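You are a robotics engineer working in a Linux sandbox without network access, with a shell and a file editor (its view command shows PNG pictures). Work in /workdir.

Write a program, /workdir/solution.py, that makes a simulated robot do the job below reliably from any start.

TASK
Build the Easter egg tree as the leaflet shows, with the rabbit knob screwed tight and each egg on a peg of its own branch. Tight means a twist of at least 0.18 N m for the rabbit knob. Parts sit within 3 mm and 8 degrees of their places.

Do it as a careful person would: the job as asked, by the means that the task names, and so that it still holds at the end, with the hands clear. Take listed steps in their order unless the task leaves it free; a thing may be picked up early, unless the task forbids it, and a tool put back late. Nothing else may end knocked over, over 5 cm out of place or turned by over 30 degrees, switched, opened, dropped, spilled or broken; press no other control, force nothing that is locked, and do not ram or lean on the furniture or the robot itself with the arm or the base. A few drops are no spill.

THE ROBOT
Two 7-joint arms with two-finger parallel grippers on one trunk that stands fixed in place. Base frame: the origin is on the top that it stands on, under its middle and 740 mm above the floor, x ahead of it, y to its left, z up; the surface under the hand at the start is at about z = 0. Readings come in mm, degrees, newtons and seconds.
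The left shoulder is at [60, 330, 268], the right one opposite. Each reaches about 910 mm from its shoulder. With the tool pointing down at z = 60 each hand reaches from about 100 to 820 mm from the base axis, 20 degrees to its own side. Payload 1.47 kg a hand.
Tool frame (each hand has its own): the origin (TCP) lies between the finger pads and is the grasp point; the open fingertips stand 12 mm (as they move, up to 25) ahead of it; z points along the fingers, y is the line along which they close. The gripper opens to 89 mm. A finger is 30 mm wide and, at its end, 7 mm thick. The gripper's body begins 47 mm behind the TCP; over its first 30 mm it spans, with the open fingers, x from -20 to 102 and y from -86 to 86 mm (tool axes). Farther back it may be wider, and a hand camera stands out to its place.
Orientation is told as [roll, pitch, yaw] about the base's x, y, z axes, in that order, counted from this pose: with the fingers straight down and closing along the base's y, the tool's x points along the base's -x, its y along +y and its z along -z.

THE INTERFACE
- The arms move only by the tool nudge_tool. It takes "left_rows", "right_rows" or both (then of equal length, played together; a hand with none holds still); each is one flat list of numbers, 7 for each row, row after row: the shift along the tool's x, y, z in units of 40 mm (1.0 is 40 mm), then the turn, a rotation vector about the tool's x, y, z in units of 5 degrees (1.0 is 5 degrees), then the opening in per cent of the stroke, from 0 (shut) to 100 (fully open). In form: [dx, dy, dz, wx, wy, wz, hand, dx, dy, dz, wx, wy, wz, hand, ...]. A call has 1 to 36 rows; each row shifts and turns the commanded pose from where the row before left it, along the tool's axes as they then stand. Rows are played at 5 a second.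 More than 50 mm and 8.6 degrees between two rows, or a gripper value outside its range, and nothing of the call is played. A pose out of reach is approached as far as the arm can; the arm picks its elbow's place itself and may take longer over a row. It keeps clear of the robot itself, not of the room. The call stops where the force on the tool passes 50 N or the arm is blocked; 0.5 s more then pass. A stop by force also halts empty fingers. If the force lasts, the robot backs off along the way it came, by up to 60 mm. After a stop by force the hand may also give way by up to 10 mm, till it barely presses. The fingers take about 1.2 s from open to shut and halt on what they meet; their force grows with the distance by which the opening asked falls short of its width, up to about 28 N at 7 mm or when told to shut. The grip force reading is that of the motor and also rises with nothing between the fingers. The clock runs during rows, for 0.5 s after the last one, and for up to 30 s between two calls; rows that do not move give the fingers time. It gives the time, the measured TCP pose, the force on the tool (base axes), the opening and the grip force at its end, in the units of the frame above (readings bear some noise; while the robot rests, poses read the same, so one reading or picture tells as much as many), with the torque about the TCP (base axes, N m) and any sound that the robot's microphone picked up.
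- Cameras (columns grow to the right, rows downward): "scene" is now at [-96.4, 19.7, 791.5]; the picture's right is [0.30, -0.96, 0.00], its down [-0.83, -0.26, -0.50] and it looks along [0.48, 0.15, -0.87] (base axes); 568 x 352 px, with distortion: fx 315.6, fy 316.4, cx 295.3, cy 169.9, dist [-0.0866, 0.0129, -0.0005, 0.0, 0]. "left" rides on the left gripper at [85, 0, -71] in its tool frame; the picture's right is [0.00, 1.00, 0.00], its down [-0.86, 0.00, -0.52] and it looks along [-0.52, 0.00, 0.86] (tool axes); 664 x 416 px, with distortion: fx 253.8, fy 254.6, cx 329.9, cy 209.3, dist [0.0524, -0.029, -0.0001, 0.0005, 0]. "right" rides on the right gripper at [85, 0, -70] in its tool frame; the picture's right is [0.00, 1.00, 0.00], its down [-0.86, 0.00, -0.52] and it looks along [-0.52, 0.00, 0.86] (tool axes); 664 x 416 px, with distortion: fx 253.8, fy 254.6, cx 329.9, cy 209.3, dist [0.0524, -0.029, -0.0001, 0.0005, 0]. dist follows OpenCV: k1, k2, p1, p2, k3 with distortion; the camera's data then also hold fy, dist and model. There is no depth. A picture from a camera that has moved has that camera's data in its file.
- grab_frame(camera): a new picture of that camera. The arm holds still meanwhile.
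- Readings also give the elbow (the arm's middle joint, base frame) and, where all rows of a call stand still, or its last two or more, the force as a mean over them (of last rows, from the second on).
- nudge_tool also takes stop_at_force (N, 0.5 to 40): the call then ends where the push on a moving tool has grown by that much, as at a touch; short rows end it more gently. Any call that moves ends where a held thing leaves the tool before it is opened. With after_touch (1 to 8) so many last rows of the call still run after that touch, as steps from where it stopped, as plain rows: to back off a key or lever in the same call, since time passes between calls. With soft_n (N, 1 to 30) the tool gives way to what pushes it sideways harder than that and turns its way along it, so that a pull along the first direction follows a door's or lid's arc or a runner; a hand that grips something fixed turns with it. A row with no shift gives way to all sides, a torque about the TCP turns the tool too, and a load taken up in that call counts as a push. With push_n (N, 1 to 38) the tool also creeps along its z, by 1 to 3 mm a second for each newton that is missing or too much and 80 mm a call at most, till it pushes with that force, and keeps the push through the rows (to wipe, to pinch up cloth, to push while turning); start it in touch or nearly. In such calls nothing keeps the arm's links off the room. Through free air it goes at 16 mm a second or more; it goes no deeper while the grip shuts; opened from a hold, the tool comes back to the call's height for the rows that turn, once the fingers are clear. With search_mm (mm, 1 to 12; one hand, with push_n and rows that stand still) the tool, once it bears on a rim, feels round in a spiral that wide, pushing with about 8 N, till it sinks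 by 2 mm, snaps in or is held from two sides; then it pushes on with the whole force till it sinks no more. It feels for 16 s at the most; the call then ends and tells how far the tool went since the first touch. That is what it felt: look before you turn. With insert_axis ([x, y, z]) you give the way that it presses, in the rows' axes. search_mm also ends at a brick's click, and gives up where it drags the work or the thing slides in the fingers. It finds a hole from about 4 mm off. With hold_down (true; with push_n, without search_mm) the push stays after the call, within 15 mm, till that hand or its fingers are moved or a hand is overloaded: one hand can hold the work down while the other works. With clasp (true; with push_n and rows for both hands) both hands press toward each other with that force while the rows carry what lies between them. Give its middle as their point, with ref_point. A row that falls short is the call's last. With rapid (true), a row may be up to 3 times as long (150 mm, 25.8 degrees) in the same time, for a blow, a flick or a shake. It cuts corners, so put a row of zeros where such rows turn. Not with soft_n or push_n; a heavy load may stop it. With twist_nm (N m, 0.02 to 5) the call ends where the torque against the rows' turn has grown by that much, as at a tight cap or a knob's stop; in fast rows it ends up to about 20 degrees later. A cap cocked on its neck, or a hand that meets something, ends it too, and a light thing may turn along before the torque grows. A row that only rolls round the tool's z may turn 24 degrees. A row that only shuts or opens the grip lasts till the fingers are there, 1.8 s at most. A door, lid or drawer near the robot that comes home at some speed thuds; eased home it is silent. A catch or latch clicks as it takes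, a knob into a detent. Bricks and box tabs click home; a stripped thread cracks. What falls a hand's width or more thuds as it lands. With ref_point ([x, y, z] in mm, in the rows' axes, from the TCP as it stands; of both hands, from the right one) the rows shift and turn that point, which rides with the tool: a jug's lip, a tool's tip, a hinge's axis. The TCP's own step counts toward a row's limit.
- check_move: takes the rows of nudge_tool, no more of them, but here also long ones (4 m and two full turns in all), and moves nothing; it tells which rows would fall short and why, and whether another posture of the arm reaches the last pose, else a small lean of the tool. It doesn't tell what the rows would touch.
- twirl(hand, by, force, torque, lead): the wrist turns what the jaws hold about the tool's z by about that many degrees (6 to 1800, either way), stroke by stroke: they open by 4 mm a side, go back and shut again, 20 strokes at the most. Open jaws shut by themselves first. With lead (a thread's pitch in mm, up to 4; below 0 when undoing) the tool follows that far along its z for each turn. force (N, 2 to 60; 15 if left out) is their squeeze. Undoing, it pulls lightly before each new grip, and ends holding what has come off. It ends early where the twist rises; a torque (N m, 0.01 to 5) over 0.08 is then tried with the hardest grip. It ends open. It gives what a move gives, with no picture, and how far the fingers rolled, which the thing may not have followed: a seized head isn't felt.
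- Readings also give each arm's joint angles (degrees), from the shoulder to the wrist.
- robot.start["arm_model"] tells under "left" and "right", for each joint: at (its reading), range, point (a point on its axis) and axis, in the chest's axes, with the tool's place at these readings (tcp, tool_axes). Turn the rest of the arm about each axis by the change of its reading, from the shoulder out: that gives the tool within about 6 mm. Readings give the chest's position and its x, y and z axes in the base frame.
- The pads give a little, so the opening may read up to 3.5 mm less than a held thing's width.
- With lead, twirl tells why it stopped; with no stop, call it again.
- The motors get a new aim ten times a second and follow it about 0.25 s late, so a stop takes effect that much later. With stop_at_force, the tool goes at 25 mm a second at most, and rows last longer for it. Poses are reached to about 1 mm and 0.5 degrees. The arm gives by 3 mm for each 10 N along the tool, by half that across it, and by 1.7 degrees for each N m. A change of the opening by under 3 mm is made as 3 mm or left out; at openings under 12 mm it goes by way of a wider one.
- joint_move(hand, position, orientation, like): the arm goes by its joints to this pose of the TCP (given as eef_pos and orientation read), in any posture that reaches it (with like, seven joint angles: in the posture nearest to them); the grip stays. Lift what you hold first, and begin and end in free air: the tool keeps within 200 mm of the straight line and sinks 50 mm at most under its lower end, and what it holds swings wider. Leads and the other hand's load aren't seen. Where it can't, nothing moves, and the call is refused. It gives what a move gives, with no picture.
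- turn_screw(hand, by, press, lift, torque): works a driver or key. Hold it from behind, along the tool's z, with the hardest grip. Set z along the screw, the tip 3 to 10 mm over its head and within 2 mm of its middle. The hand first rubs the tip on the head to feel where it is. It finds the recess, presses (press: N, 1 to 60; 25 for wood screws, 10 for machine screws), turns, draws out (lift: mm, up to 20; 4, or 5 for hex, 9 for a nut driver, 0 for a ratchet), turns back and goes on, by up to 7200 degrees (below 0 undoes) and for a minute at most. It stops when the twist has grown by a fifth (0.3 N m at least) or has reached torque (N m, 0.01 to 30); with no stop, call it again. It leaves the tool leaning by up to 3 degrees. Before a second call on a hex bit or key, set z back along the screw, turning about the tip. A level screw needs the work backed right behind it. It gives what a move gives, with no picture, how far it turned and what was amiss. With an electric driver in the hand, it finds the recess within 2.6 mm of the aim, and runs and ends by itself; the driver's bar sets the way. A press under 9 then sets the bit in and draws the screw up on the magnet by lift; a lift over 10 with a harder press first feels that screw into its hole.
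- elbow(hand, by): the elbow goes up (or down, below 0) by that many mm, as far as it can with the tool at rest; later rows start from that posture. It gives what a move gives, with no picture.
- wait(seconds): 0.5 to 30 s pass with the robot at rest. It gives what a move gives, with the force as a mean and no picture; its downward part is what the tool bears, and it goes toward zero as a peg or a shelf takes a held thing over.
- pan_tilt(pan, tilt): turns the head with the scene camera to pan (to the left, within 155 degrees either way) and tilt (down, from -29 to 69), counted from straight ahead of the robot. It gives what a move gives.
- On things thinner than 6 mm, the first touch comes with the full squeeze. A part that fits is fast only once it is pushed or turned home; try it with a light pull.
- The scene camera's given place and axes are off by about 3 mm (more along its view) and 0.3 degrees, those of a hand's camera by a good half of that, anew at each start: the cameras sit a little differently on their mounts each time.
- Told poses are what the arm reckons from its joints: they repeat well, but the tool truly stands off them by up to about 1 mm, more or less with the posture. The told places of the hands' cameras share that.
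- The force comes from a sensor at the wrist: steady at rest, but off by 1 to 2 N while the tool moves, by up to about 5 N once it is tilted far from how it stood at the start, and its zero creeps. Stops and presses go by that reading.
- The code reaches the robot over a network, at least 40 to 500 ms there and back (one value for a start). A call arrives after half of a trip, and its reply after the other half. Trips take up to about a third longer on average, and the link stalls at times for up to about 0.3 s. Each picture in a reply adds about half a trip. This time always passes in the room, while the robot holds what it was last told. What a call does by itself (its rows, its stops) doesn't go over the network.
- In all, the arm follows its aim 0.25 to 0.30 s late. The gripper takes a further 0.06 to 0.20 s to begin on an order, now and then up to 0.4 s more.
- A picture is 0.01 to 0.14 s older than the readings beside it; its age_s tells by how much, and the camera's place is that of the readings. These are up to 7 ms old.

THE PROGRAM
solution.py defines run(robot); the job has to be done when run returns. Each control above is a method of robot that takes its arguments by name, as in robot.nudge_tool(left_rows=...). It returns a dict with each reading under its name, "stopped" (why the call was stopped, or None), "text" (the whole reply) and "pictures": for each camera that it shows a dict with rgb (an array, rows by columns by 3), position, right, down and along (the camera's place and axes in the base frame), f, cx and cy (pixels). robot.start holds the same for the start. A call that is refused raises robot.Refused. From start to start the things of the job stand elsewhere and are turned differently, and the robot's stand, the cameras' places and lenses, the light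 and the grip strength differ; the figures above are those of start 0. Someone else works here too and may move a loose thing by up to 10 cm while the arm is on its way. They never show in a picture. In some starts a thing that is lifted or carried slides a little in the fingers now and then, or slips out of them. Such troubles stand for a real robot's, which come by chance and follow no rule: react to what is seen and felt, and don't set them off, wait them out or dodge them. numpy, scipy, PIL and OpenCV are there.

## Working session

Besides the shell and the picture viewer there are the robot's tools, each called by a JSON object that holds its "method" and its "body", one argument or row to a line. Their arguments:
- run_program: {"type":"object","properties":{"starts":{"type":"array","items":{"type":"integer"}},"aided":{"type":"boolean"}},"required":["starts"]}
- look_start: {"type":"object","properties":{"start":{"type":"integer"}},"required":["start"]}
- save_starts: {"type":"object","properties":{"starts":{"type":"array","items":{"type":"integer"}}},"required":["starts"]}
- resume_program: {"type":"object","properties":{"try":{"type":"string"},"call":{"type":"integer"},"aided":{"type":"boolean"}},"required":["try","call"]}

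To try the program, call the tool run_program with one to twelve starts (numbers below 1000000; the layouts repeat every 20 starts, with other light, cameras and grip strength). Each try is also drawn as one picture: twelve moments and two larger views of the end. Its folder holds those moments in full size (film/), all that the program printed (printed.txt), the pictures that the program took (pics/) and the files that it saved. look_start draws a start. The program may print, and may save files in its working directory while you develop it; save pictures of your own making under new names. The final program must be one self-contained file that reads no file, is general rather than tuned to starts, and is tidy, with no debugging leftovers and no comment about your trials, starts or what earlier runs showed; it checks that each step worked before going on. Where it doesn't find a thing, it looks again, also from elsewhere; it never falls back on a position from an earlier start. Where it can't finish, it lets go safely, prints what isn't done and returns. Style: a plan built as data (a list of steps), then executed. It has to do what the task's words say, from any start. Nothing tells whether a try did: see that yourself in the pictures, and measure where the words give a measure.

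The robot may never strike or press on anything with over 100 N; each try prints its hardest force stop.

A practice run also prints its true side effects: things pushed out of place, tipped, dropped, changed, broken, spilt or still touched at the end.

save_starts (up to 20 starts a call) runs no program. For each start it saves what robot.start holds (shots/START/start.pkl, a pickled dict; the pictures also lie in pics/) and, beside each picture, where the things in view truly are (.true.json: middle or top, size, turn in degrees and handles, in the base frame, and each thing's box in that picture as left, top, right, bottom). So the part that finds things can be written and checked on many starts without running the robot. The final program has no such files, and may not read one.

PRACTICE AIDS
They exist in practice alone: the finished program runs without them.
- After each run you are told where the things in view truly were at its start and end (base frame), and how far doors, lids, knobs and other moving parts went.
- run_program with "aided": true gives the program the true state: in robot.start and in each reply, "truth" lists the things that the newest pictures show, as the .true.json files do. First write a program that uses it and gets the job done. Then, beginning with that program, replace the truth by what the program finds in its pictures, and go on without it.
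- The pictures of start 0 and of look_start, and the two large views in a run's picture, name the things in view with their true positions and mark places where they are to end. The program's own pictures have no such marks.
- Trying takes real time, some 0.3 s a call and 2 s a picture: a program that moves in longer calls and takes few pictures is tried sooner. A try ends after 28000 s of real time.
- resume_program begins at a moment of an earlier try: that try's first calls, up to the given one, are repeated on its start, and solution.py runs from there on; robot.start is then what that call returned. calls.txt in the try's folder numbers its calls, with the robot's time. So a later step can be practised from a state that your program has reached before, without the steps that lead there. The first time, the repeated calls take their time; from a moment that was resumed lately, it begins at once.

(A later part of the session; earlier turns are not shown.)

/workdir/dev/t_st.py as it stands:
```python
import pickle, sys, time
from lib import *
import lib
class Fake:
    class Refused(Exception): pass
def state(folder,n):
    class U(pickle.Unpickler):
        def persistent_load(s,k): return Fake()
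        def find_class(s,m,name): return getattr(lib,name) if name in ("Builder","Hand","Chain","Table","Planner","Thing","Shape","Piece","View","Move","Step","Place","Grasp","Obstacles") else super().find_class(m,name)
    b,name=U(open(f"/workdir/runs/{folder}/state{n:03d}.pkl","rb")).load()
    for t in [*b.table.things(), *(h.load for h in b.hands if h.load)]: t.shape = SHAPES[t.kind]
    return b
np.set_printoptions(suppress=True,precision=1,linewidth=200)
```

{"method": "run_program", "body": {
  "starts": [60,61,62,63,64,65,66,67,68,69,70,71],
  "aided": false
}}

```text
start 60: the program ran to its end; ended at 1051 s after 375 calls; force stops 0; side effects: none; picture: runs/031_start60/film.png
truly, at the start (base frame, mm): egg tree foot middle [415.0, 142.0, 105.0], turned -96.0 degrees; longest branch middle [383.0, 414.0, 13.0], turned 7.0 degrees; wooden bead middle [345.0, 2.0, 17.0], turned 91.0 degrees; pink peg egg middle [402.0, -136.0, 25.0], turned -86.0 degrees; pink peg egg middle [503.0, -200.0, 25.0], turned -98.0 degrees; long branch middle [350.0, 651.0, 13.0], turned -160.0 degrees; wooden bead middle [243.0, -37.0, 17.0], turned 82.0 degrees; blue peg egg middle [295.0, -263.0, 25.0], turned 132.0 degrees; blue peg egg middle [137.0, -42.0, 25.0], turned -175.0 degrees; short branch middle [284.0, 345.0, 13.0], turned -4.0 degrees; wooden bead middle [202.0, 217.0, 17.0], turned 77.0 degrees; yellow peg egg middle [319.0, -158.0, 25.0], turned 175.0 degrees; yellow peg egg middle [482.0, -69.0, 25.0], turned 48.0 degrees; shortest branch middle [394.0, 540.0, 13.0], turned 177.0 degrees; purple peg egg middle [246.0, -133.0, 25.0], turned -177.0 degrees; purple peg egg middle [469.0, -305.0, 25.0], turned 152.0 degrees
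truly, at the end (base frame, mm): egg tree foot middle [413.0, 141.0, 105.0], turned -96.0 degrees; longest branch middle [412.0, 141.0, 52.0], turned -96.0 degrees; wooden bead middle [413.0, 140.0, 119.0], turned 100.0 degrees; pink peg egg middle [425.0, 256.0, 79.0], turned -34.0 degrees; pink peg egg middle [399.0, 26.0, 79.0], turned -72.0 degrees; long branch middle [412.0, 141.0, 100.0], turned 173.0 degrees; wooden bead middle [413.0, 141.0, 167.0], turned 103.0 degrees; blue peg egg middle [506.0, 130.0, 127.0], turned -174.0 degrees; blue peg egg middle [319.0, 153.0, 127.0], turned -94.0 degrees; short branch middle [413.0, 140.0, 148.0], turned -97.0 degrees; wooden bead middle [413.0, 142.0, 71.0], turned 40.0 degrees; yellow peg egg middle [404.0, 71.0, 175.0], turned -164.0 degrees; yellow peg egg middle [421.0, 210.0, 175.0], turned 72.0 degrees; shortest branch middle [413.0, 141.0, 196.0], turned 172.0 degrees; purple peg egg middle [363.0, 148.0, 222.0], turned -138.0 degrees; purple peg egg middle [462.0, 133.0, 222.0], turned -173.0 degrees

20 steps done; t=1050 cpu=45

start 61: the program ran to its end; ended at 943 s after 356 calls; force stops 0; side effects: none; picture: runs/031_start61/film.png
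truly, at the start (base frame, mm): egg tree foot middle [399.0, -111.0, 105.0], turned 12.0 degrees; longest branch middle [401.0, 122.0, 13.0], turned -4.0 degrees; wooden bead middle [384.0, -339.0, 17.0], turned -132.0 degrees; pink peg egg middle [411.0, -430.0, 25.0], turned -127.0 degrees; pink peg egg middle [405.0, -527.0, 25.0], turned -154.0 degrees; long branch middle [252.0, 326.0, 13.0], turned -82.0 degrees; wooden bead middle [226.0, -419.0, 17.0], turned -95.0 degrees; blue peg egg middle [237.0, -578.0, 25.0], turned 40.0 degrees; blue peg egg middle [494.0, -235.0, 25.0], turned 113.0 degrees; short branch middle [410.0, 40.0, 13.0], turned -179.0 degrees; wooden bead middle [209.0, -86.0, 17.0], turned -98.0 degrees; yellow peg egg middle [240.0, -179.0, 25.0], turned -53.0 degrees; yellow peg egg middle [623.0, -438.0, 25.0], turned 75.0 degrees; shortest branch middle [413.0, 215.0, 13.0], turned -4.0 degrees; purple peg egg middle [487.0, -322.0, 25.0], turned 176.0 degrees; purple peg egg middle [295.0, -480.0, 25.0], turned 5.0 degrees
truly, at the end (base frame, mm): egg tree foot middle [398.0, -111.0, 105.0], turned 12.0 degrees; longest branch middle [397.0, -111.0, 52.0], turned 11.0 degrees; wooden bead middle [398.0, -111.0, 119.0], turned -104.0 degrees; pink peg egg middle [511.0, -88.0, 79.0], turned -86.0 degrees; pink peg egg middle [284.0, -133.0, 79.0], turned -84.0 degrees; long branch middle [398.0, -111.0, 100.0], turned -79.0 degrees; wooden bead middle [398.0, -111.0, 167.0], turned -40.0 degrees; blue peg egg middle [380.0, -18.0, 127.0], turned 170.0 degrees; blue peg egg middle [415.0, -203.0, 127.0], turned 80.0 degrees; short branch middle [398.0, -111.0, 148.0], turned -170.0 degrees; wooden bead middle [397.0, -111.0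, 71.0], turned -132.0 degrees; yellow peg egg middle [467.0, -98.0, 175.0], turned 28.0 degrees; yellow peg egg middle [329.0, -124.0, 175.0], turned 146.0 degrees; shortest branch middle [397.0, -111.0, 196.0], turned -80.0 degrees; purple peg egg middle [388.0, -61.0, 222.0], turned -142.0 degrees; purple peg egg middle [406.0, -160.0, 222.0], turned 60.0 degrees

20 steps done; t=943 cpu=37

start 62: the program ran to its end; ended at 1181 s after 485 calls; force stops 0; side effects: none; picture: runs/031_start62/film.png
truly, at the start (base frame, mm): egg tree foot middle [329.0, 10.0, 105.0], turned -90.0 degrees; longest branch middle [280.0, 266.0, 13.0], turned -2.0 degrees; wooden bead middle [186.0, 76.0, 17.0], turned -134.0 degrees; pink peg egg middle [410.0, -136.0, 25.0], turned 0.0 degrees; pink peg egg middle [329.0, -325.0, 25.0], turned 124.0 degrees; long branch middle [436.0, 422.0, 13.0], turned -4.0 degrees; wooden bead middle [121.0, -211.0, 17.0], turned 147.0 degrees; blue peg egg middle [445.0, -309.0, 25.0], turned -88.0 degrees; blue peg egg middle [181.0, -316.0, 25.0], turned -95.0 degrees; short branch middle [312.0, 163.0, 13.0], turned 9.0 degrees; wooden bead middle [266.0, -393.0, 17.0], turned 71.0 degrees; yellow peg egg middle [521.0, -259.0, 25.0], turned -37.0 degrees; yellow peg egg middle [220.0, -39.0, 25.0], turned 15.0 degrees; shortest branch middle [212.0, 419.0, 13.0], turned 95.0 degrees; purple peg egg middle [606.0, -315.0, 25.0], turned -154.0 degrees; purple peg egg middle [129.0, -93.0, 25.0], turned -162.0 degrees
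truly, at the end (base frame, mm): egg tree foot middle [313.0, -11.0, 105.0], turned -92.0 degrees; longest branch middle [313.0, -12.0, 52.0], turned -92.0 degrees; wooden bead middle [313.0, -10.0, 71.0], turned -121.0 degrees; pink peg egg middle [317.0, 103.0, 79.0], turned 97.0 degrees; pink peg egg middle [309.0, -127.0, 79.0], turned -150.0 degrees; long branch middle [314.0, -11.0, 100.0], turned -3.0 degrees; wooden bead middle [313.0, -11.0, 119.0], turned 141.0 degrees; blue peg egg middle [220.0, -7.0, 127.0], turned -31.0 degrees; blue peg egg middle [408.0, -16.0, 127.0], turned -127.0 degrees; short branch middle [313.0, -12.0, 148.0], turned 87.0 degrees; wooden bead middle [314.0, -11.0, 167.0], turned 142.0 degrees; yellow peg egg middle [317.0, 59.0, 175.0], turned -9.0 degrees; yellow peg egg middle [220.0, -39.0, 25.0], turned 15.0 degrees; shortest branch middle [313.0, -12.0, 196.0], turned -5.0 degrees; purple peg egg middle [606.0, -315.0, 25.0], turned -154.0 degrees; purple peg egg middle [129.0, -93.0, 25.0], turned -162.0 degrees
Setback in step 'put on longest branch': the longest branch does not go down to its place
Setback in step 'put on longest branch': the longest branch does not go down to its place
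Setback in step 'put on yellow egg': no hand can take the yellow egg to its place
Setback in step 'put on yellow egg': no hand can take the yellow egg to its place
Setback in step 'put on yellow egg': no hand can take the yellow egg to its place
Setback in step 'put on yellow egg': no hand can take the yellow egg to its place
Setback in step 'put on yellow egg': no hand can take the yellow egg to its place
Setback in step 'put on yellow egg': no hand can take the yellow egg to its place
Setback in step 'put on yellow egg': no hand can take the yellow egg to its place
Setback in step 'put on yellow egg': no hand can take the yellow egg to its place
Setback in step 'put on yellow egg': no hand can take the yellow egg to its place
Not done: put on yellow egg; put on purple egg; put on purple egg; inspect
16 steps done; t=1181 cpu=102

start 63: the program ran to its end; ended at 932 s after 348 calls; force stops 0; side effects: none; picture: runs/031_start63/film.png
truly, at the start (base frame, mm): egg tree foot middle [282.0, 106.0, 105.0], turned 94.0 degrees; longest branch middle [389.0, 312.0, 13.0], turned 0.0 degrees; wooden bead middle [315.0, -87.0, 17.0], turned -93.0 degrees; pink peg egg middle [220.0, -151.0, 25.0], turned -4.0 degrees; pink peg egg middle [434.0, -119.0, 25.0], turned -157.0 degrees; long branch middle [415.0, 502.0, 13.0], turned 161.0 degrees; wooden bead middle [448.0, -318.0, 17.0], turned 115.0 degrees; blue peg egg middle [115.0, -184.0, 25.0], turned 121.0 degrees; blue peg egg middle [414.0, 125.0, 25.0], turned 175.0 degrees; short branch middle [393.0, 253.0, 13.0], turned -8.0 degrees; wooden bead middle [359.0, -371.0, 17.0], turned 47.0 degrees; yellow peg egg middle [370.0, -273.0, 25.0], turned 175.0 degrees; yellow peg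 egg middle [493.0, -56.0, 25.0], turned 88.0 degrees; shortest branch middle [279.0, 387.0, 13.0], turned -23.0 degrees; purple peg egg middle [414.0, 37.0, 25.0], turned 126.0 degrees; purple peg egg middle [121.0, -101.0, 25.0], turned -152.0 degrees
truly, at the end (base frame, mm): egg tree foot middle [282.0, 105.0, 105.0], turned 93.0 degrees; longest branch middle [282.0, 106.0, 52.0], turned -87.0 degrees; wooden bead middle [281.0, 105.0, 71.0], turned -90.0 degrees; pink peg egg middle [287.0, -10.0, 79.0], turned 16.0 degrees; pink peg egg middle [276.0, 221.0, 79.0], turned -107.0 degrees; long branch middle [282.0, 105.0, 100.0], turned -177.0 degrees; wooden bead middle [282.0, 105.0, 119.0], turned -178.0 degrees; blue peg egg middle [376.0, 109.0, 127.0], turned 151.0 degrees; blue peg egg middle [188.0, 101.0, 127.0], turned -48.0 degrees; short branch middle [281.0, 105.0, 148.0], turned -88.0 degrees; wooden bead middle [282.0, 106.0, 167.0], turned 123.0 degrees; yellow peg egg middle [284.0, 35.0, 174.0], turned 178.0 degrees; yellow peg egg middle [279.0, 174.0, 175.0], turned 107.0 degrees; shortest branch middle [282.0, 106.0, 196.0], turned 1.0 degrees; purple peg egg middle [232.0, 105.0, 222.0], turned 161.0 degrees; purple peg egg middle [332.0, 107.0, 222.0], turned -105.0 degrees

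20 steps done; t=932 cpu=41

start 64: the program ran to its end; ended at 1045 s after 352 calls; force stops 0; side effects: none; picture: runs/031_start64/film.png
truly, at the start (base frame, mm): egg tree foot middle [412.0, 98.0, 105.0], turned 42.0 degrees; longest branch middle [341.0, 311.0, 13.0], turned 0.0 degrees; wooden bead middle [411.0, -280.0, 17.0], turned -178.0 degrees; pink peg egg middle [211.0, -161.0, 25.0], turned -177.0 degrees; pink peg egg middle [563.0, -215.0, 25.0], turned 130.0 degrees; long branch middle [474.0, 457.0, 13.0], turned 11.0 degrees; wooden bead middle [478.0, -202.0, 17.0], turned 81.0 degrees; blue peg egg middle [465.0, -360.0, 25.0], turned -24.0 degrees; blue peg egg middle [437.0, -110.0, 25.0], turned -120.0 degrees; short branch middle [356.0, 249.0, 13.0], turned -1.0 degrees; wooden bead middle [514.0, -302.0, 17.0], turned -3.0 degrees; yellow peg egg middle [256.0, 134.0, 25.0], turned 111.0 degrees; yellow peg egg middle [256.0, -243.0, 25.0], turned -61.0 degrees; shortest branch middle [363.0, 376.0, 13.0], turned -3.0 degrees; purple peg egg middle [337.0, -84.0, 25.0], turned -125.0 degrees; purple peg egg middle [336.0, -294.0, 25.0], turned -44.0 degrees
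truly, at the end (base frame, mm): egg tree foot middle [411.0, 98.0, 105.0], turned 42.0 degrees; longest branch middle [411.0, 98.0, 52.0], turned 42.0 degrees; wooden bead middle [412.0, 98.0, 119.0], turned -142.0 degrees; pink peg egg middle [498.0, 175.0, 79.0], turned -123.0 degrees; pink peg egg middle [326.0, 21.0, 79.0], turned 38.0 degrees; long branch middle [412.0, 98.0, 100.0], turned -50.0 degrees; wooden bead middle [412.0, 99.0, 71.0], turned 98.0 degrees; blue peg egg middle [473.0, 26.0, 127.0], turned 18.0 degrees; blue peg egg middle [351.0, 170.0, 127.0], turned -94.0 degrees; short branch middle [411.0, 99.0, 148.0], turned 40.0 degrees; wooden bead middle [412.0, 99.0, 167.0], turned 39.0 degrees; yellow peg egg middle [465.0, 144.0, 175.0], turned 92.0 degrees; yellow peg egg middle [357.0, 54.0, 175.0], turned -35.0 degrees; shortest branch middle [411.0, 98.0, 196.0], turned -51.0 degrees; purple peg egg middle [380.0, 137.0, 222.0], turned -98.0 degrees; purple peg egg middle [443.0, 60.0, 222.0], turned -19.0 degrees

20 steps done; t=1044 cpu=33

start 65: the program ran to its end; ended at 964 s after 352 calls; force stops 0; side effects: none; picture: runs/031_start65/film.png
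truly, at the start (base frame, mm): egg tree foot middle [391.0, 117.0, 105.0], turned -71.0 degrees; longest branch middle [389.0, 262.0, 13.0], turned 0.0 degrees; wooden bead middle [309.0, -382.0, 17.0], turned -91.0 degrees; pink peg egg middle [368.0, -209.0, 25.0], turned 2.0 degrees; pink peg egg middle [303.0, -133.0, 25.0], turned 24.0 degrees; long branch middle [372.0, 437.0, 13.0], turned -162.0 degrees; wooden bead middle [279.0, -58.0, 17.0], turned -95.0 degrees; blue peg egg middle [364.0, -275.0, 25.0], turned 115.0 degrees; blue peg egg middle [166.0, -216.0, 25.0], turned -112.0 degrees; short branch middle [241.0, 68.0, 13.0], turned -102.0 degrees; wooden bead middle [355.0, -40.0, 17.0], turned 18.0 degrees; yellow peg egg middle [381.0, -476.0, 25.0], turned 142.0 degrees; yellow peg egg middle [273.0, -199.0, 25.0], turned 94.0 degrees; shortest branch middle [434.0, 318.0, 13.0], turned -168.0 degrees; purple peg egg middle [579.0, -351.0, 25.0], turned -123.0 degrees; purple peg egg middle [445.0, -299.0, 25.0], turned -10.0 degrees
truly, at the end (base frame, mm): egg tree foot middle [391.0, 117.0, 105.0], turned -71.0 degrees; longest branch middle [391.0, 118.0, 52.0], turned -71.0 degrees; wooden bead middle [391.0, 117.0, 167.0], turned -28.0 degrees; pink peg egg middle [428.0, 9.0, 79.0], turned 22.0 degrees; pink peg egg middle [354.0, 227.0, 79.0], turned 73.0 degrees; long branch middle [392.0, 117.0, 100.0], turned -162.0 degrees; wooden bead middle [392.0, 117.0, 119.0], turned -63.0 degrees; blue peg egg middle [303.0, 87.0, 127.0], turned 136.0 degrees; blue peg egg middle [481.0, 147.0, 127.0], turned -61.0 degrees; short branch middle [391.0, 117.0, 148.0], turned -72.0 degrees; wooden bead middle [391.0, 117.0, 71.0], turned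 82.0 degrees; yellow peg egg middle [412.0, 50.0, 175.0], turned -142.0 degrees; yellow peg egg middle [370.0, 184.0, 175.0], turned 123.0 degrees; shortest branch middle [391.0, 117.0, 196.0], turned -164.0 degrees; purple peg egg middle [439.0, 131.0, 223.0], turned -75.0 degrees; purple peg egg middle [344.0, 103.0, 223.0], turned 39.0 degrees
Setback in step 'screw on rabbit knob': no rabbit knob is in sight
20 steps done; t=963 cpu=42

start 66: the program ran to its end; ended at 1092 s after 377 calls; force stops 0; side effects: none; picture: runs/031_start66/film.png
truly, at the start (base frame, mm): egg tree foot middle [374.0, 71.0, 105.0], turned -81.0 degrees; longest branch middle [394.0, 310.0, 13.0], turned -1.0 degrees; wooden bead middle [236.0, 66.0, 17.0], turned 51.0 degrees; pink peg egg middle [356.0, -156.0, 25.0], turned 85.0 degrees; pink peg egg middle [455.0, -331.0, 25.0], turned -23.0 degrees; long branch middle [410.0, 483.0, 13.0], turned 170.0 degrees; wooden bead middle [316.0, -244.0, 17.0], turned -176.0 degrees; blue peg egg middle [482.0, -193.0, 25.0], turned -82.0 degrees; blue peg egg middle [560.0, -253.0, 25.0], turned 24.0 degrees; short branch middle [162.0, 182.0, 13.0], turned 144.0 degrees; wooden bead middle [488.0, -24.0, 17.0], turned -98.0 degrees; yellow peg egg middle [417.0, -249.0, 25.0], turned -131.0 degrees; yellow peg egg middle [464.0, -93.0, 25.0], turned 46.0 degrees; shortest branch middle [372.0, 388.0, 13.0], turned -173.0 degrees; purple peg egg middle [205.0, -206.0, 25.0], turned -69.0 degrees; purple peg egg middle [559.0, -319.0, 25.0], turned 108.0 degrees
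truly, at the end (base frame, mm): egg tree foot middle [374.0, 72.0, 105.0], turned -81.0 degrees; longest branch middle [375.0, 72.0, 52.0], turned -82.0 degrees; wooden bead middle [374.0, 73.0, 71.0], turned 58.0 degrees; pink peg egg middle [357.0, 186.0, 79.0], turned 128.0 degrees; pink peg egg middle [392.0, -42.0, 79.0], turned 14.0 degrees; long branch middle [374.0, 72.0, 100.0], turned -172.0 degrees; wooden bead middle [375.0, 72.0, 167.0], turned -153.0 degrees; blue peg egg middle [281.0, 59.0, 127.0], turned -46.0 degrees; blue peg egg middle [467.0, 85.0, 127.0], turned 63.0 degrees; short branch middle [375.0, 72.0, 148.0], turned 98.0 degrees; wooden bead middle [375.0, 72.0, 119.0], turned -100.0 degrees; yellow peg egg middle [385.0, 3.0, 175.0], turned -126.0 degrees; yellow peg egg middle [365.0, 141.0, 175.0], turned 54.0 degrees; shortest branch middle [374.0, 72.0, 196.0], turned -173.0 degrees; purple peg egg middle [325.0, 67.0, 222.0], turned -30.0 degrees; purple peg egg middle [425.0, 78.0, 222.0], turned 144.0 degrees
Setback in step 'put on pink egg': the fingers did not close on the pink egg
20 steps done; t=1091 cpu=46

start 67: the program ran to its end; ended at 997 s after 378 calls; force stops 0; side effects: none; picture: runs/031_start67/film.png
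truly, at the start (base frame, mm): egg tree foot middle [375.0, 107.0, 105.0], turned -81.0 degrees; longest branch middle [315.0, 308.0, 13.0], turned 1.0 degrees; wooden bead middle [506.0, -349.0, 17.0], turned -174.0 degrees; pink peg egg middle [233.0, -39.0, 25.0], turned 172.0 degrees; pink peg egg middle [292.0, -78.0, 25.0], turned -102.0 degrees; long branch middle [547.0, 393.0, 13.0], turned 172.0 degrees; wooden bead middle [500.0, 139.0, 17.0], turned 169.0 degrees; blue peg egg middle [610.0, -354.0, 25.0], turned -2.0 degrees; blue peg egg middle [220.0, -179.0, 25.0], turned -61.0 degrees; short branch middle [412.0, 252.0, 13.0], turned -1.0 degrees; wooden bead middle [380.0, -79.0, 17.0], turned -123.0 degrees; yellow peg egg middle [384.0, -242.0, 25.0], turned 105.0 degrees; yellow peg egg middle [385.0, -176.0, 25.0], turned 7.0 degrees; shortest branch middle [498.0, 487.0, 13.0], turned -9.0 degrees; purple peg egg middle [620.0, -202.0, 25.0], turned 154.0 degrees; purple peg egg middle [222.0, -309.0, 25.0], turned 44.0 degrees
truly, at the end (base frame, mm): egg tree foot middle [375.0, 107.0, 105.0], turned -82.0 degrees; longest branch middle [374.0, 107.0, 52.0], turned -82.0 degrees; wooden bead middle [374.0, 107.0, 167.0], turned -124.0 degrees; pink peg egg middle [359.0, 222.0, 79.0], turned -133.0 degrees; pink peg egg middle [389.0, -7.0, 79.0], turned -95.0 degrees; long branch middle [374.0, 107.0, 100.0], turned -173.0 degrees; wooden bead middle [375.0, 106.0, 71.0], turned -139.0 degrees; blue peg egg middle [281.0, 95.0, 127.0], turned 68.0 degrees; blue peg egg middle [467.0, 119.0, 127.0], turned -8.0 degrees; short branch middle [375.0, 107.0, 148.0], turned -83.0 degrees; wooden bead middle [374.0, 107.0, 119.0], turned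 -117.0 degrees; yellow peg egg middle [384.0, 38.0, 174.0], turned 127.0 degrees; yellow peg egg middle [366.0, 176.0, 175.0], turned 29.0 degrees; shortest branch middle [374.0, 107.0, 196.0], turned 5.0 degrees; purple peg egg middle [325.0, 103.0, 222.0], turned -123.0 degrees; purple peg egg middle [424.0, 112.0, 222.0], turned 94.0 degrees
Setback in step 'make room': there is no room to take the rabbit knob
Setback in step 'make room': there is no clear way for the left hand
20 steps done; t=997 cpu=47

start 68: the program ran to its end; ended at 1078 s after 384 calls; force stops 0; side effects: none; picture: runs/031_start68/film.png
truly, at the start (base frame, mm): egg tree foot middle [262.0, 208.0, 105.0], turned 169.0 degrees; longest branch middle [502.0, 405.0, 13.0], turned -2.0 degrees; wooden bead middle [245.0, -181.0, 17.0], turned 28.0 degrees; pink peg egg middle [416.0, -177.0, 25.0], turned -109.0 degrees; pink peg egg middle [380.0, -87.0, 25.0], turned -144.0 degrees; long branch middle [183.0, 480.0, 13.0], turned 38.0 degrees; wooden bead middle [359.0, 5.0, 17.0], turned 179.0 degrees; blue peg egg middle [141.0, 16.0, 25.0], turned 165.0 degrees; blue peg egg middle [461.0, 106.0, 25.0], turned 153.0 degrees; short branch middle [401.0, 324.0, 13.0], turned 1.0 degrees; wooden bead middle [622.0, -258.0, 17.0], turned 121.0 degrees; yellow peg egg middle [579.0, -109.0, 25.0], turned 28.0 degrees; yellow peg egg middle [243.0, -77.0, 25.0], turned 136.0 degrees; shortest branch middle [461.0, 478.0, 13.0], turned -24.0 degrees; purple peg egg middle [430.0, -260.0, 25.0], turned -92.0 degrees; purple peg egg middle [353.0, -252.0, 25.0], turned 179.0 degrees
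truly, at the end (base frame, mm): egg tree foot middle [302.0, 190.0, 105.0], turned -166.0 degrees; longest branch middle [302.0, 190.0, 52.0], turned -167.0 degrees; pink peg egg middle [414.0, 217.0, 79.0], turned -64.0 degrees; pink peg egg middle [191.0, 163.0, 79.0], turned -99.0 degrees; long branch middle [302.0, 190.0, 100.0], turned -77.0 degrees; wooden bead middle [303.0, 190.0, 71.0], turned -168.0 degrees; blue peg egg middle [281.0, 282.0, 127.0], turned 163.0 degrees; blue peg egg middle [323.0, 99.0, 127.0], turned 134.0 degrees; short branch middle [302.0, 190.0, 148.0], turned 13.0 degrees; wooden bead middle [301.0, 190.0, 167.0], turned 175.0 degrees; yellow peg egg middle [370.0, 205.0, 175.0], turned 131.0 degrees; yellow peg egg middle [234.0, 175.0, 174.0], turned 150.0 degrees; shortest branch middle [302.0, 189.0, 196.0], turned -78.0 degrees; purple peg egg middle [292.0, 238.0, 222.0], turned -50.0 degrees; purple peg egg middle [312.0, 141.0, 222.0], turned -153.0 degrees; rabbit knob middle [302.0, 190.0, 227.0], turned 82.0 degrees

20 steps done; t=1078 cpu=48

start 69: the program ran to its end; ended at 1032 s after 402 calls; force stops 0; side effects: none; picture: runs/031_start69/film.png
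truly, at the start (base frame, mm): egg tree foot middle [350.0, -34.0, 105.0], turned -89.0 degrees; longest branch middle [316.0, 200.0, 13.0], turned 5.0 degrees; wooden bead middle [228.0, -279.0, 17.0], turned 27.0 degrees; pink peg egg middle [499.0, -315.0, 25.0], turned 131.0 degrees; pink peg egg middle [335.0, -215.0, 25.0], turned 126.0 degrees; long branch middle [475.0, 408.0, 13.0], turned -35.0 degrees; wooden bead middle [432.0, -247.0, 17.0], turned -162.0 degrees; blue peg egg middle [150.0, -71.0, 25.0], turned 46.0 degrees; blue peg egg middle [261.0, -175.0, 25.0], turned 94.0 degrees; short branch middle [166.0, 49.0, 13.0], turned 28.0 degrees; wooden bead middle [462.0, -415.0, 17.0], turned 102.0 degrees; yellow peg egg middle [232.0, -86.0, 25.0], turned 54.0 degrees; yellow peg egg middle [382.0, -432.0, 25.0], turned 71.0 degrees; shortest branch middle [429.0, 270.0, 13.0], turned 176.0 degrees; purple peg egg middle [159.0, -333.0, 25.0], turned -158.0 degrees; purple peg egg middle [360.0, -338.0, 25.0], turned 77.0 degrees
truly, at the end (base frame, mm): egg tree foot middle [349.0, -35.0, 105.0], turned -90.0 degrees; longest branch middle [348.0, -36.0, 52.0], turned 90.0 degrees; wooden bead middle [349.0, -36.0, 71.0], turned 103.0 degrees; pink peg egg middle [348.0, -151.0, 79.0], turned 160.0 degrees; pink peg egg middle [349.0, 79.0, 79.0], turned 177.0 degrees; long branch middle [349.0, -35.0, 100.0], turned 0.0 degrees; wooden bead middle [348.0, -35.0, 119.0], turned -163.0 degrees; blue peg egg middle [443.0, -36.0, 127.0], turned -4.0 degrees; blue peg egg middle [255.0, -35.0, 127.0], turned 93.0 degrees; short branch middle [349.0, -35.0, 148.0], turned 89.0 degrees; wooden bead middle [350.0, -35.0, 167.0], turned 161.0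 degrees; yellow peg egg middle [347.0, -105.0, 175.0], turned 68.0 degrees; yellow peg egg middle [350.0, 35.0, 174.0], turned 139.0 degrees; shortest branch middle [349.0, -35.0, 196.0], turned 177.0 degrees; purple peg egg middle [399.0, -38.0, 222.0], turned -145.0 degrees; purple peg egg middle [298.0, -32.0, 222.0], turned 122.0 degrees
Setback in step 'put on long branch': the long branch slipped out of the left hand
Setback in step 'put on blue egg': the blue egg is not where it was seen
Setback in step 'put on purple egg': the left hand did not arrive: out of reach
20 steps done; t=1032 cpu=43

start 70: the program ran to its end; ended at 1055 s after 472 calls; force stops 0; side effects: none; picture: runs/031_start70/film.png
truly, at the start (base frame, mm): egg tree foot middle [323.0, -6.0, 105.0], turned -89.0 degrees; longest branch middle [282.0, 257.0, 13.0], turned -2.0 degrees; wooden bead middle [432.0, -244.0, 17.0], turned -4.0 degrees; pink peg egg middle [115.0, -124.0, 25.0], turned -93.0 degrees; pink peg egg middle [255.0, -357.0, 25.0], turned 51.0 degrees; long branch middle [321.0, 482.0, 13.0], turned 107.0 degrees; wooden bead middle [115.0, -14.0, 17.0], turned 162.0 degrees; blue peg egg middle [238.0, -428.0, 25.0], turned 124.0 degrees; blue peg egg middle [418.0, -414.0, 25.0], turned 120.0 degrees; short branch middle [353.0, 180.0, 13.0], turned 0.0 degrees; wooden bead middle [43.0, -181.0, 17.0], turned 10.0 degrees; yellow peg egg middle [436.0, -103.0, 25.0], turned -20.0 degrees; yellow peg egg middle [357.0, -174.0, 25.0], turned -53.0 degrees; shortest branch middle [384.0, 312.0, 13.0], turned 0.0 degrees; purple peg egg middle [292.0, -198.0, 25.0], turned -77.0 degrees; purple peg egg middle [380.0, -314.0, 25.0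], turned 21.0 degrees
truly, at the end (base frame, mm): egg tree foot middle [323.0, -6.0, 105.0], turned -89.0 degrees; longest branch middle [323.0, -6.0, 53.0], turned 91.0 degrees; wooden bead middle [432.0, -244.0, 17.0], turned -4.0 degrees; pink peg egg middle [115.0, -124.0, 25.0], turned -93.0 degrees; pink peg egg middle [255.0, -357.0, 25.0], turned 51.0 degrees; long branch middle [351.0, 442.0, 13.0], turned 97.0 degrees; wooden bead middle [322.0, -6.0, 71.0], turned 147.0 degrees; blue peg egg middle [238.0, -428.0, 25.0], turned 124.0 degrees; blue peg egg middle [418.0, -414.0, 25.0], turned 120.0 degrees; short branch middle [353.0, 180.0, 13.0], turned 0.0 degrees; wooden bead middle [43.0, -181.0, 17.0], turned 10.0 degrees; yellow peg egg middle [436.0, -103.0, 25.0], turned -20.0 degrees; yellow peg egg middle [357.0, -174.0, 25.0], turned -53.0 degrees; shortest branch middle [384.0, 312.0, 13.0], turned 0.0 degrees; purple peg egg middle [292.0, -198.0, 25.0], turned -77.0 degrees; purple peg egg middle [380.0, -314.0, 25.0], turned 21.0 degrees
Setback in step 'put on long branch': the long branch slipped out of the left hand
Setback in step 'put on long branch': no long branch is in sight
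Setback in step 'put on long branch': no long branch is in sight
Setback in step 'put on long branch': no long branch is in sight
Setback in step 'put on long branch': no long branch is in sight
Setback in step 'put on long branch': no long branch is in sight
Setback in step 'put on long branch': no long branch is in sight
Setback in step 'put on long branch': no long branch is in sight
Setback in step 'put on long branch': no long branch is in sight
Not done: put on long branch; put on bead; put on short branch; put on bead; put on shortest branch; screw on rabbit knob; put on pink egg; put on pink egg; put on blue egg; put on blue egg; put on ye
5 steps done; t=1055 cpu=132

start 71: the program ran to its end; ended at 1018 s after 394 calls; force stops 0; side effects: none; picture: runs/031_start71/film.png
truly, at the start (base frame, mm): egg tree foot middle [228.0, 157.0, 105.0], turned -47.0 degrees; longest branch middle [430.0, 421.0, 13.0], turned 2.0 degrees; wooden bead middle [418.0, 69.0, 17.0], turned -78.0 degrees; pink peg egg middle [189.0, -190.0, 25.0], turned -151.0 degrees; pink peg egg middle [435.0, -103.0, 25.0], turned 121.0 degrees; long branch middle [273.0, 619.0, 13.0], turned -56.0 degrees; wooden bead middle [179.0, -51.0, 17.0], turned 29.0 degrees; blue peg egg middle [173.0, -116.0, 25.0], turned -107.0 degrees; blue peg egg middle [486.0, 28.0, 25.0], turned 175.0 degrees; short branch middle [293.0, 366.0, 13.0], turned -2.0 degrees; wooden bead middle [385.0, -32.0, 17.0], turned -167.0 degrees; yellow peg egg middle [426.0, 167.0, 25.0], turned -69.0 degrees; yellow peg egg middle [527.0, -190.0, 25.0], turned 79.0 degrees; shortest branch middle [350.0, 480.0, 13.0], turned 5.0 degrees; purple peg egg middle [322.0, -45.0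, 25.0], turned -9.0 degrees; purple peg egg middle [413.0, -302.0, 25.0], turned 155.0 degrees
truly, at the end (base frame, mm): egg tree foot middle [265.0, 138.0, 105.0], turned -72.0 degrees; longest branch middle [264.0, 138.0, 52.0], turned -73.0 degrees; pink peg egg middle [298.0, 28.0, 79.0], turned 167.0 degrees; pink peg egg middle [230.0, 248.0, 79.0], turned 170.0 degrees; long branch middle [264.0, 138.0, 100.0], turned -163.0 degrees; wooden bead middle [264.0, 138.0, 167.0], turned 49.0 degrees; blue peg egg middle [354.0, 166.0, 127.0], turned -61.0 degrees; blue peg egg middle [175.0, 110.0, 127.0], turned -153.0 degrees; short branch middle [264.0, 138.0, 148.0], turned -73.0 degrees; yellow peg egg middle [284.0, 71.0, 175.0], turned -96.0 degrees; yellow peg egg middle [244.0, 205.0, 175.0], turned 144.0 degrees; shortest branch middle [265.0, 138.0, 196.0], turned 16.0 degrees; purple peg egg middle [218.0, 124.0, 222.0], turned 24.0 degrees; purple peg egg middle [313.0, 152.0, 222.0], turned -147.0 degrees; rabbit knob middle [265.0, 138.0, 227.0], turned -134.0 degrees
Setback in step 'site foot': the right hand did not arrive: out of reach
20 steps done; t=1018 cpu=48
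```

```bash
cd /workdir/dev; grep -v -E "^   seen|^      lag" /workdir/runs/031_start70/log.txt | grep -n -A42 "PICK.*long branch" | cut -c1-230 | head -70; grep -n "seen" /workdir/runs/031_start70/log.txt | grep -o -E "^[0-9]+:|[a-z]* branch [-0-9. ]*( lying)?" | tr '\n' ' ' | cut -c1-2500
```

```text
81: PICK #58 t=149 long branch [320. 482.   7.] left c=8.2 off=76 lean=-0 roll=63>45 J3=0 aside=60 to [399.  -5. 115.]
82-  #59 t=152 nudge l n=11  p=[325.7, -13.6, 360.6] o=[0.1, 0.0, 106.2] F=[0.0, -0.2, -0.1] M=[0.03, 0.0, 0.0] w=48.0 q=[58, -8, -5, 104, -1, 84, -21] 
83-  #60 t=155 joint l n=0  p=[297.6, 554.8, 360.1] o=[0.1, -0.1, -72.9] F=[0.0, -0.3, -0.1] M=[0.06, 0.0, 0.0] w=48.0 q=[-42, -29, -1, 122, 0, 86, 64] 
84-  #61 t=158 nudge l n=13  p=[296.9, 555.1, 96.7] o=[-0.1, 0.2, -73.5] F=[0.1, -0.1, 0.2] M=[0.01, 0.02, 0.01] w=43.2 q=[-42, -14, -2, 156, -1, 38, 64] 
85-  #62 t=160 nudge l n=2  p=[296.9, 555.1, 96.7] o=[-0.1, 0.2, -73.5] F=[0.1, 0.0, -0.3] M=[0.0, 0.02, 0.01] w=88.8 q=[-42, -14, -2, 156, -1, 38, 64] 
86-  #63 picture left
87-  #64 t=162 nudge l n=4  p=[298.1, 554.9, 76.3] o=[-0.2, 0.2, -73.4] F=[0.2, -0.2, -0.2] M=[0.02, 0.03, 0.02] w=43.5 q=[-42, -11, -2, 157, -1, 34, 64] 
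88-  #65 t=165 nudge l n=11 {'stop_at_force': 5} p=[299.2, 555.2, 26.9] o=[0.2, 0.0, -73.4] F=[-0.1, -0.4, 0.0] M=[0.05, -0.01, 0.01] w=43.5 q=[-42, 0, -2, 158, 0, 22, 63] 
89-  #66 t=166 nudge l n=2  p=[299.2, 555.2, 27.0] o=[0.2, 0.0, -73.5] F=[0.0, -0.1, -0.1] M=[0.12, 0.02, 0.01] w=28.0 q=[-42, 0, -2, 158, 0, 22, 63] 
90-  #67 t=168 nudge l n=5  p=[300.0, 554.5, 96.7] o=[-0.1, 0.0, -73.4] F=[-0.1, -0.1, -0.7] M=[0.05, -0.01, 0.0] w=28.0 q=[-41, -14, -2, 156, -1, 38, 64] 
91-  #68 t=170 nudge l n=28  p=[374.6, 493.4, 199.0] o=[0.0, 0.1, -92.2] F=[0.0, -0.2, -0.7] M=[0.02, 0.01, 0.01] w=0.0 q=[-32, -21, 4, 142, 2, 58, 59] heard: thud | stopped in row 8 (left hand): the held thing left the tool; the 
92-* #68 heard: thud | stopped in row 8 (left hand): the held thing left the tool; the commanded pose is now the measured one
93-  #69 t=172 nudge l n=2  p=[374.6, 493.3, 199.0] o=[0.0, 0.1, -92.2] F=[-0.1, -0.1, -0.4] M=[0.01, -0.01, 0.01] w=43.2 q=[-32, -21, 4, 142, 2, 58, 59] 
94-Setback in step 'put on long branch': the long branch slipped out of the left hand
95- STATE 69 recover
96-  #70 picture left
97- C #70 long branch none colour 0.00 contrast 0.00 share 0.00 dz 0.0
98-  #71 t=175 nudge l n=10  p=[374.2, 492.2, 359.5] o=[0.0, 0.1, -92.2] F=[0.1, 0.0, -0.1] M=[0.0, 0.02, 0.0] w=43.2 q=[-32, -24, 4, 119, 1, 85, 59] 
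99-  #72 t=178 joint l n=0  p=[274.4, 702.1, 390.4] o=[0.1, 0.2, -119.9] F=[0.2, -0.3, -0.1] M=[0.05, 0.03, 0.01] w=43.2 q=[-58, -8, -2, 99, 0, 89, 0] 
100-  #73 t=179 pan_t r n=0 {'pan': 0, 'tilt': 62} p=[274.8, -703.0, 389.7] o=[-0.2, -0.1, 119.8] F=[0.2, 0.3, 0.1] M=[-0.04, 0.04, 0.0] w=43.2 q=[-58, -8, -2, 99, 0, 89, 0] 
101-  #74 picture scene
102-  #75 t=182 joint l n=0  p=[383.0, 397.9, 359.9] o=[0.0, -0.2, -168.1] F=[0.1, 0.1, -0.4] M=[-0.03, 0.02, 0.01] w=43.2 q=[-12, -28, 0, 122, 0, 87, 0] 
103-  #76 picture left
104-  #77 t=184 joint l n=0  p=[274.2, 702.4, 390.1] o=[0.1, 0.1, -119.9] F=[0.0, -0.4, -0.2] M=[0.06, -0.01, 0.01] w=43.2 q=[-58, -8, -2, 99, 0, 89, 0] 
105-  #78 t=186 joint r n=0  p=[382.6, -398.2, 360.0] o=[0.1, -0.2, 168.0] F=[0.2, 0.3, 0.0] M=[-0.04, 0.04, 0.0] w=43.2 q=[-12, -28, 0, 122, 0, 87, 0] 
106-  #79 picture right
107-  #80 t=190 joint r n=0  p=[275.6, -701.2, 390.2] o=[0.0, 0.1, 120.2] F=[0.1, 0.1, 0.3] M=[-0.02, 0.03, 0.0] w=43.2 q=[-58, -8, -2, 99, 0, 89, 0] 
108-  #81 t=192 joint l n=0  p=[336.3, 149.9, 359.8] o=[-0.1, 0.1, 147.2] F=[0.1, -0.4, -0.1] M=[0.05, 0.03, 0.02] w=43.2 q=[33, -28, 0, 122, 0, 86, 0] 
109-  #82 picture left
110-  #83 t=196 joint l n=0  p=[274.7, 702.6, 389.6] o=[0.1, 0.1, -120.2] F=[0.1, 0.2, -0.6] M=[-0.03, 0.02, 0.01] w=43.2 q=[-59, -8, -1, 100, 0, 89, 0] 
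111-  #84 t=198 joint r n=0  p=[337.5, -149.1, 359.5] o=[0.0, -0.1, -147.1] F=[-0.2, 0.0, 0.4] M=[0.01, -0.01, 0.0] w=43.2 q=[33, -28, 0, 122, 0, 86, 0] 
112-  #85 picture right
113-  #86 t=202 joint r n=0  p=[276.0, -701.4, 389.6] o=[-0.1, 0.1, 120.0] F=[0.2, 0.2, 0.5] M=[-0.03, 0.04, 0.0] w=43.2 q=[-60, -8, 0, 100, 0, 89, 0] 
114-  #87 t=204 joint l n=0  p=[263.1, 589.2, 359.6] o=[0.1, 0.1, -128.1] F=[0.2, -0.1, -0.7] M=[0.01, 0.04, 0.01] w=43.2 q=[-52, -29, 0, 122, 0, 86, 0] 
115-  #88 picture left
116-  #89 t=207 joint l n=0  p=[276.0, 701.2, 390.0] o=[0.1, 0.1, -120.1] F=[0.0, 0.0, -0.2] M=[0.0, 0.01, 0.01] w=43.2 q=[-54, -8, -5, 99, -1, 89, 1] 
117-  #90 t=209 joint r n=0  p=[263.5, -590.3, 359.8] o=[-0.1, 0.2, 127.9] F=[-0.1, 0.3, 0.4] M=[-0.04, 0.0, 0.0] w=43.2 q=[-52, -28, 0, 122, 0, 86, 0] 
118-  #91 picture right
119-  #92 t=211 joint r n=0  p=[275.0, -702.9, 390.2] o=[0.2, -0.1, 120.0] F=[0.0, 0.4, 0.4] M=[-0.05, 0.02, 0.0] w=43.2 q=[-54, -8, -5, 99, -1, 89, 1] 
120-  #93 t=215 joint l n=0  p=[209.0, 92.7, 360.5] o=[-0.1, -0.2, -178.1] F=[0.3, -0.2, -0.5] M=[0.03, 0.04, 0.0] w=43.2 q=[55, -38, 2, 128, 1, 90, 58] 
121-  #94 picture left
122-  #95 t=219 joint l n=0  p=[274.5, 702.9, 390.2] o=[0.2, 0.0, -120.1] F=[0.4, -0.5, -0.2] M=[0.07, 0.07, 0.01] w=43.2 q=[-57, -8, -3, 99, 0, 89, 0] 
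123-  #96 t=222 joint r n=0  p=[207.8, -93.1, 359.9] o=[0.1, -0.1, 178.0] F=[0.1, 0.0, 0.5] M=[0.02, 0.03, 0.0] w=43.2 q=[55, -38, 2, 128, 1, 90, 59] 
1: longest branch 274.7 258.5 short branch 345.8 181.4 shortest branch 376.0 313.4 2: shortest branch 384.7 311.8 3: short branch 346.5 181.1 10: longest branch 274.6 259.4 short branch 346.5 181.1 shortest branch 384.7 311.8 13: longest branch 281.1 257.2 long branch 319.9 482.2 short branch 352.4 179.9 shortest branch 383.5 312.5 25: short branch 352.4 179.9 longest branch 281.1 257.2 56: short branch 354.1 179.4 shortest branch 384.4 312.3 longest branch 282.4 256.7 96: 135: long branch 320.8 481.9 shortest branch 384.4 312.3 153: short branch 354.1 179.4 shortest branch 384.4 312.3 159: shortest branch 384.4 312.3 short branch 354.1 179.4 162: shortest branch 384.4 312.3 short branch 354.1 179.4 166: short branch 354.1 179.4 170: shortest branch 384.4 312.3 short branch 354.1 179.4 174: 178: shortest branch 384.4 312.3 short branch 354.1 179.4 182: shortest branch 384.4 312.3 short branch 354.1 179.4 186: short branch 354.1 179.4 190: shortest branch 384.4 312.3 short branch 354.1 179.4 194: shortest branch 384.4 312.3 short branch 354.1 179.4 198: 202: shortest branch 384.4 312.3 short branch 354.1 179.4 206: short branch 354.1 179.4 shortest branch 384.4 312.3 210: shortest branch 384.4 312.3 short branch 354.1 179.4 214: shortest branch 384.4 312.3 short branch 354.1 179.4 218: shortest branch 384.4 312.3 short branch 354.1 179.4 222: 229: shortest branch 384.4 312.3 short branch 354.1 179.4 232: shortest branch 384.4 312.3 short branch 354.1 179.4 236: short branch 354.1 179.4 240: shortest branch 384.4 312.3 short branch 354.1 179.4 244: 248: shortest branch 384.4 312.3 short branch 354.1 179.4 252: shortest branch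 384.4 312.3 short branch 354.1 179.4 256: 260: 264: short branch 354.1 179.4 268: shortest branch 384.4 312.3 short branch 354.1 179.4 272: short branch 354.1 179.4 shortest branch 384.4 312.3 276: short branch 354.1 179.4 shortest branch 384.4 312.3 280: shortest branch 384.4 312.3 short branch 354.1 179.4 284: 288: short branch 354.1 179.4 shortest branch 384.4 312.3 292: short branch 354.1 179.4 299: shortest branch 384.4 312.3 short branch 354.1 179.4 302: shortest branch 384.4 312.3 short branch 354.1 179.4 306: short branch 354.1 179.4 310: shortest branch 384.4 312.3 short branch 354.1 179.4 314: 318: shortest branch 384.4 312.3 short branch 354.1 179.4 322: shortest branch 384.4 312.3 short branch 354.1 179.4 326: 330: 334: shortest branch 384.4 312.3 short branch 354.1 179.4 338: shortest branch 384.4 312.3 short branch 354.1 1
```

```bash
cd /workdir/dev; python3 pv.py 031_start70 70 76
```

```text
70 left [ 6.9 -7.7]
76 left [ 6.9 -7.7]
```

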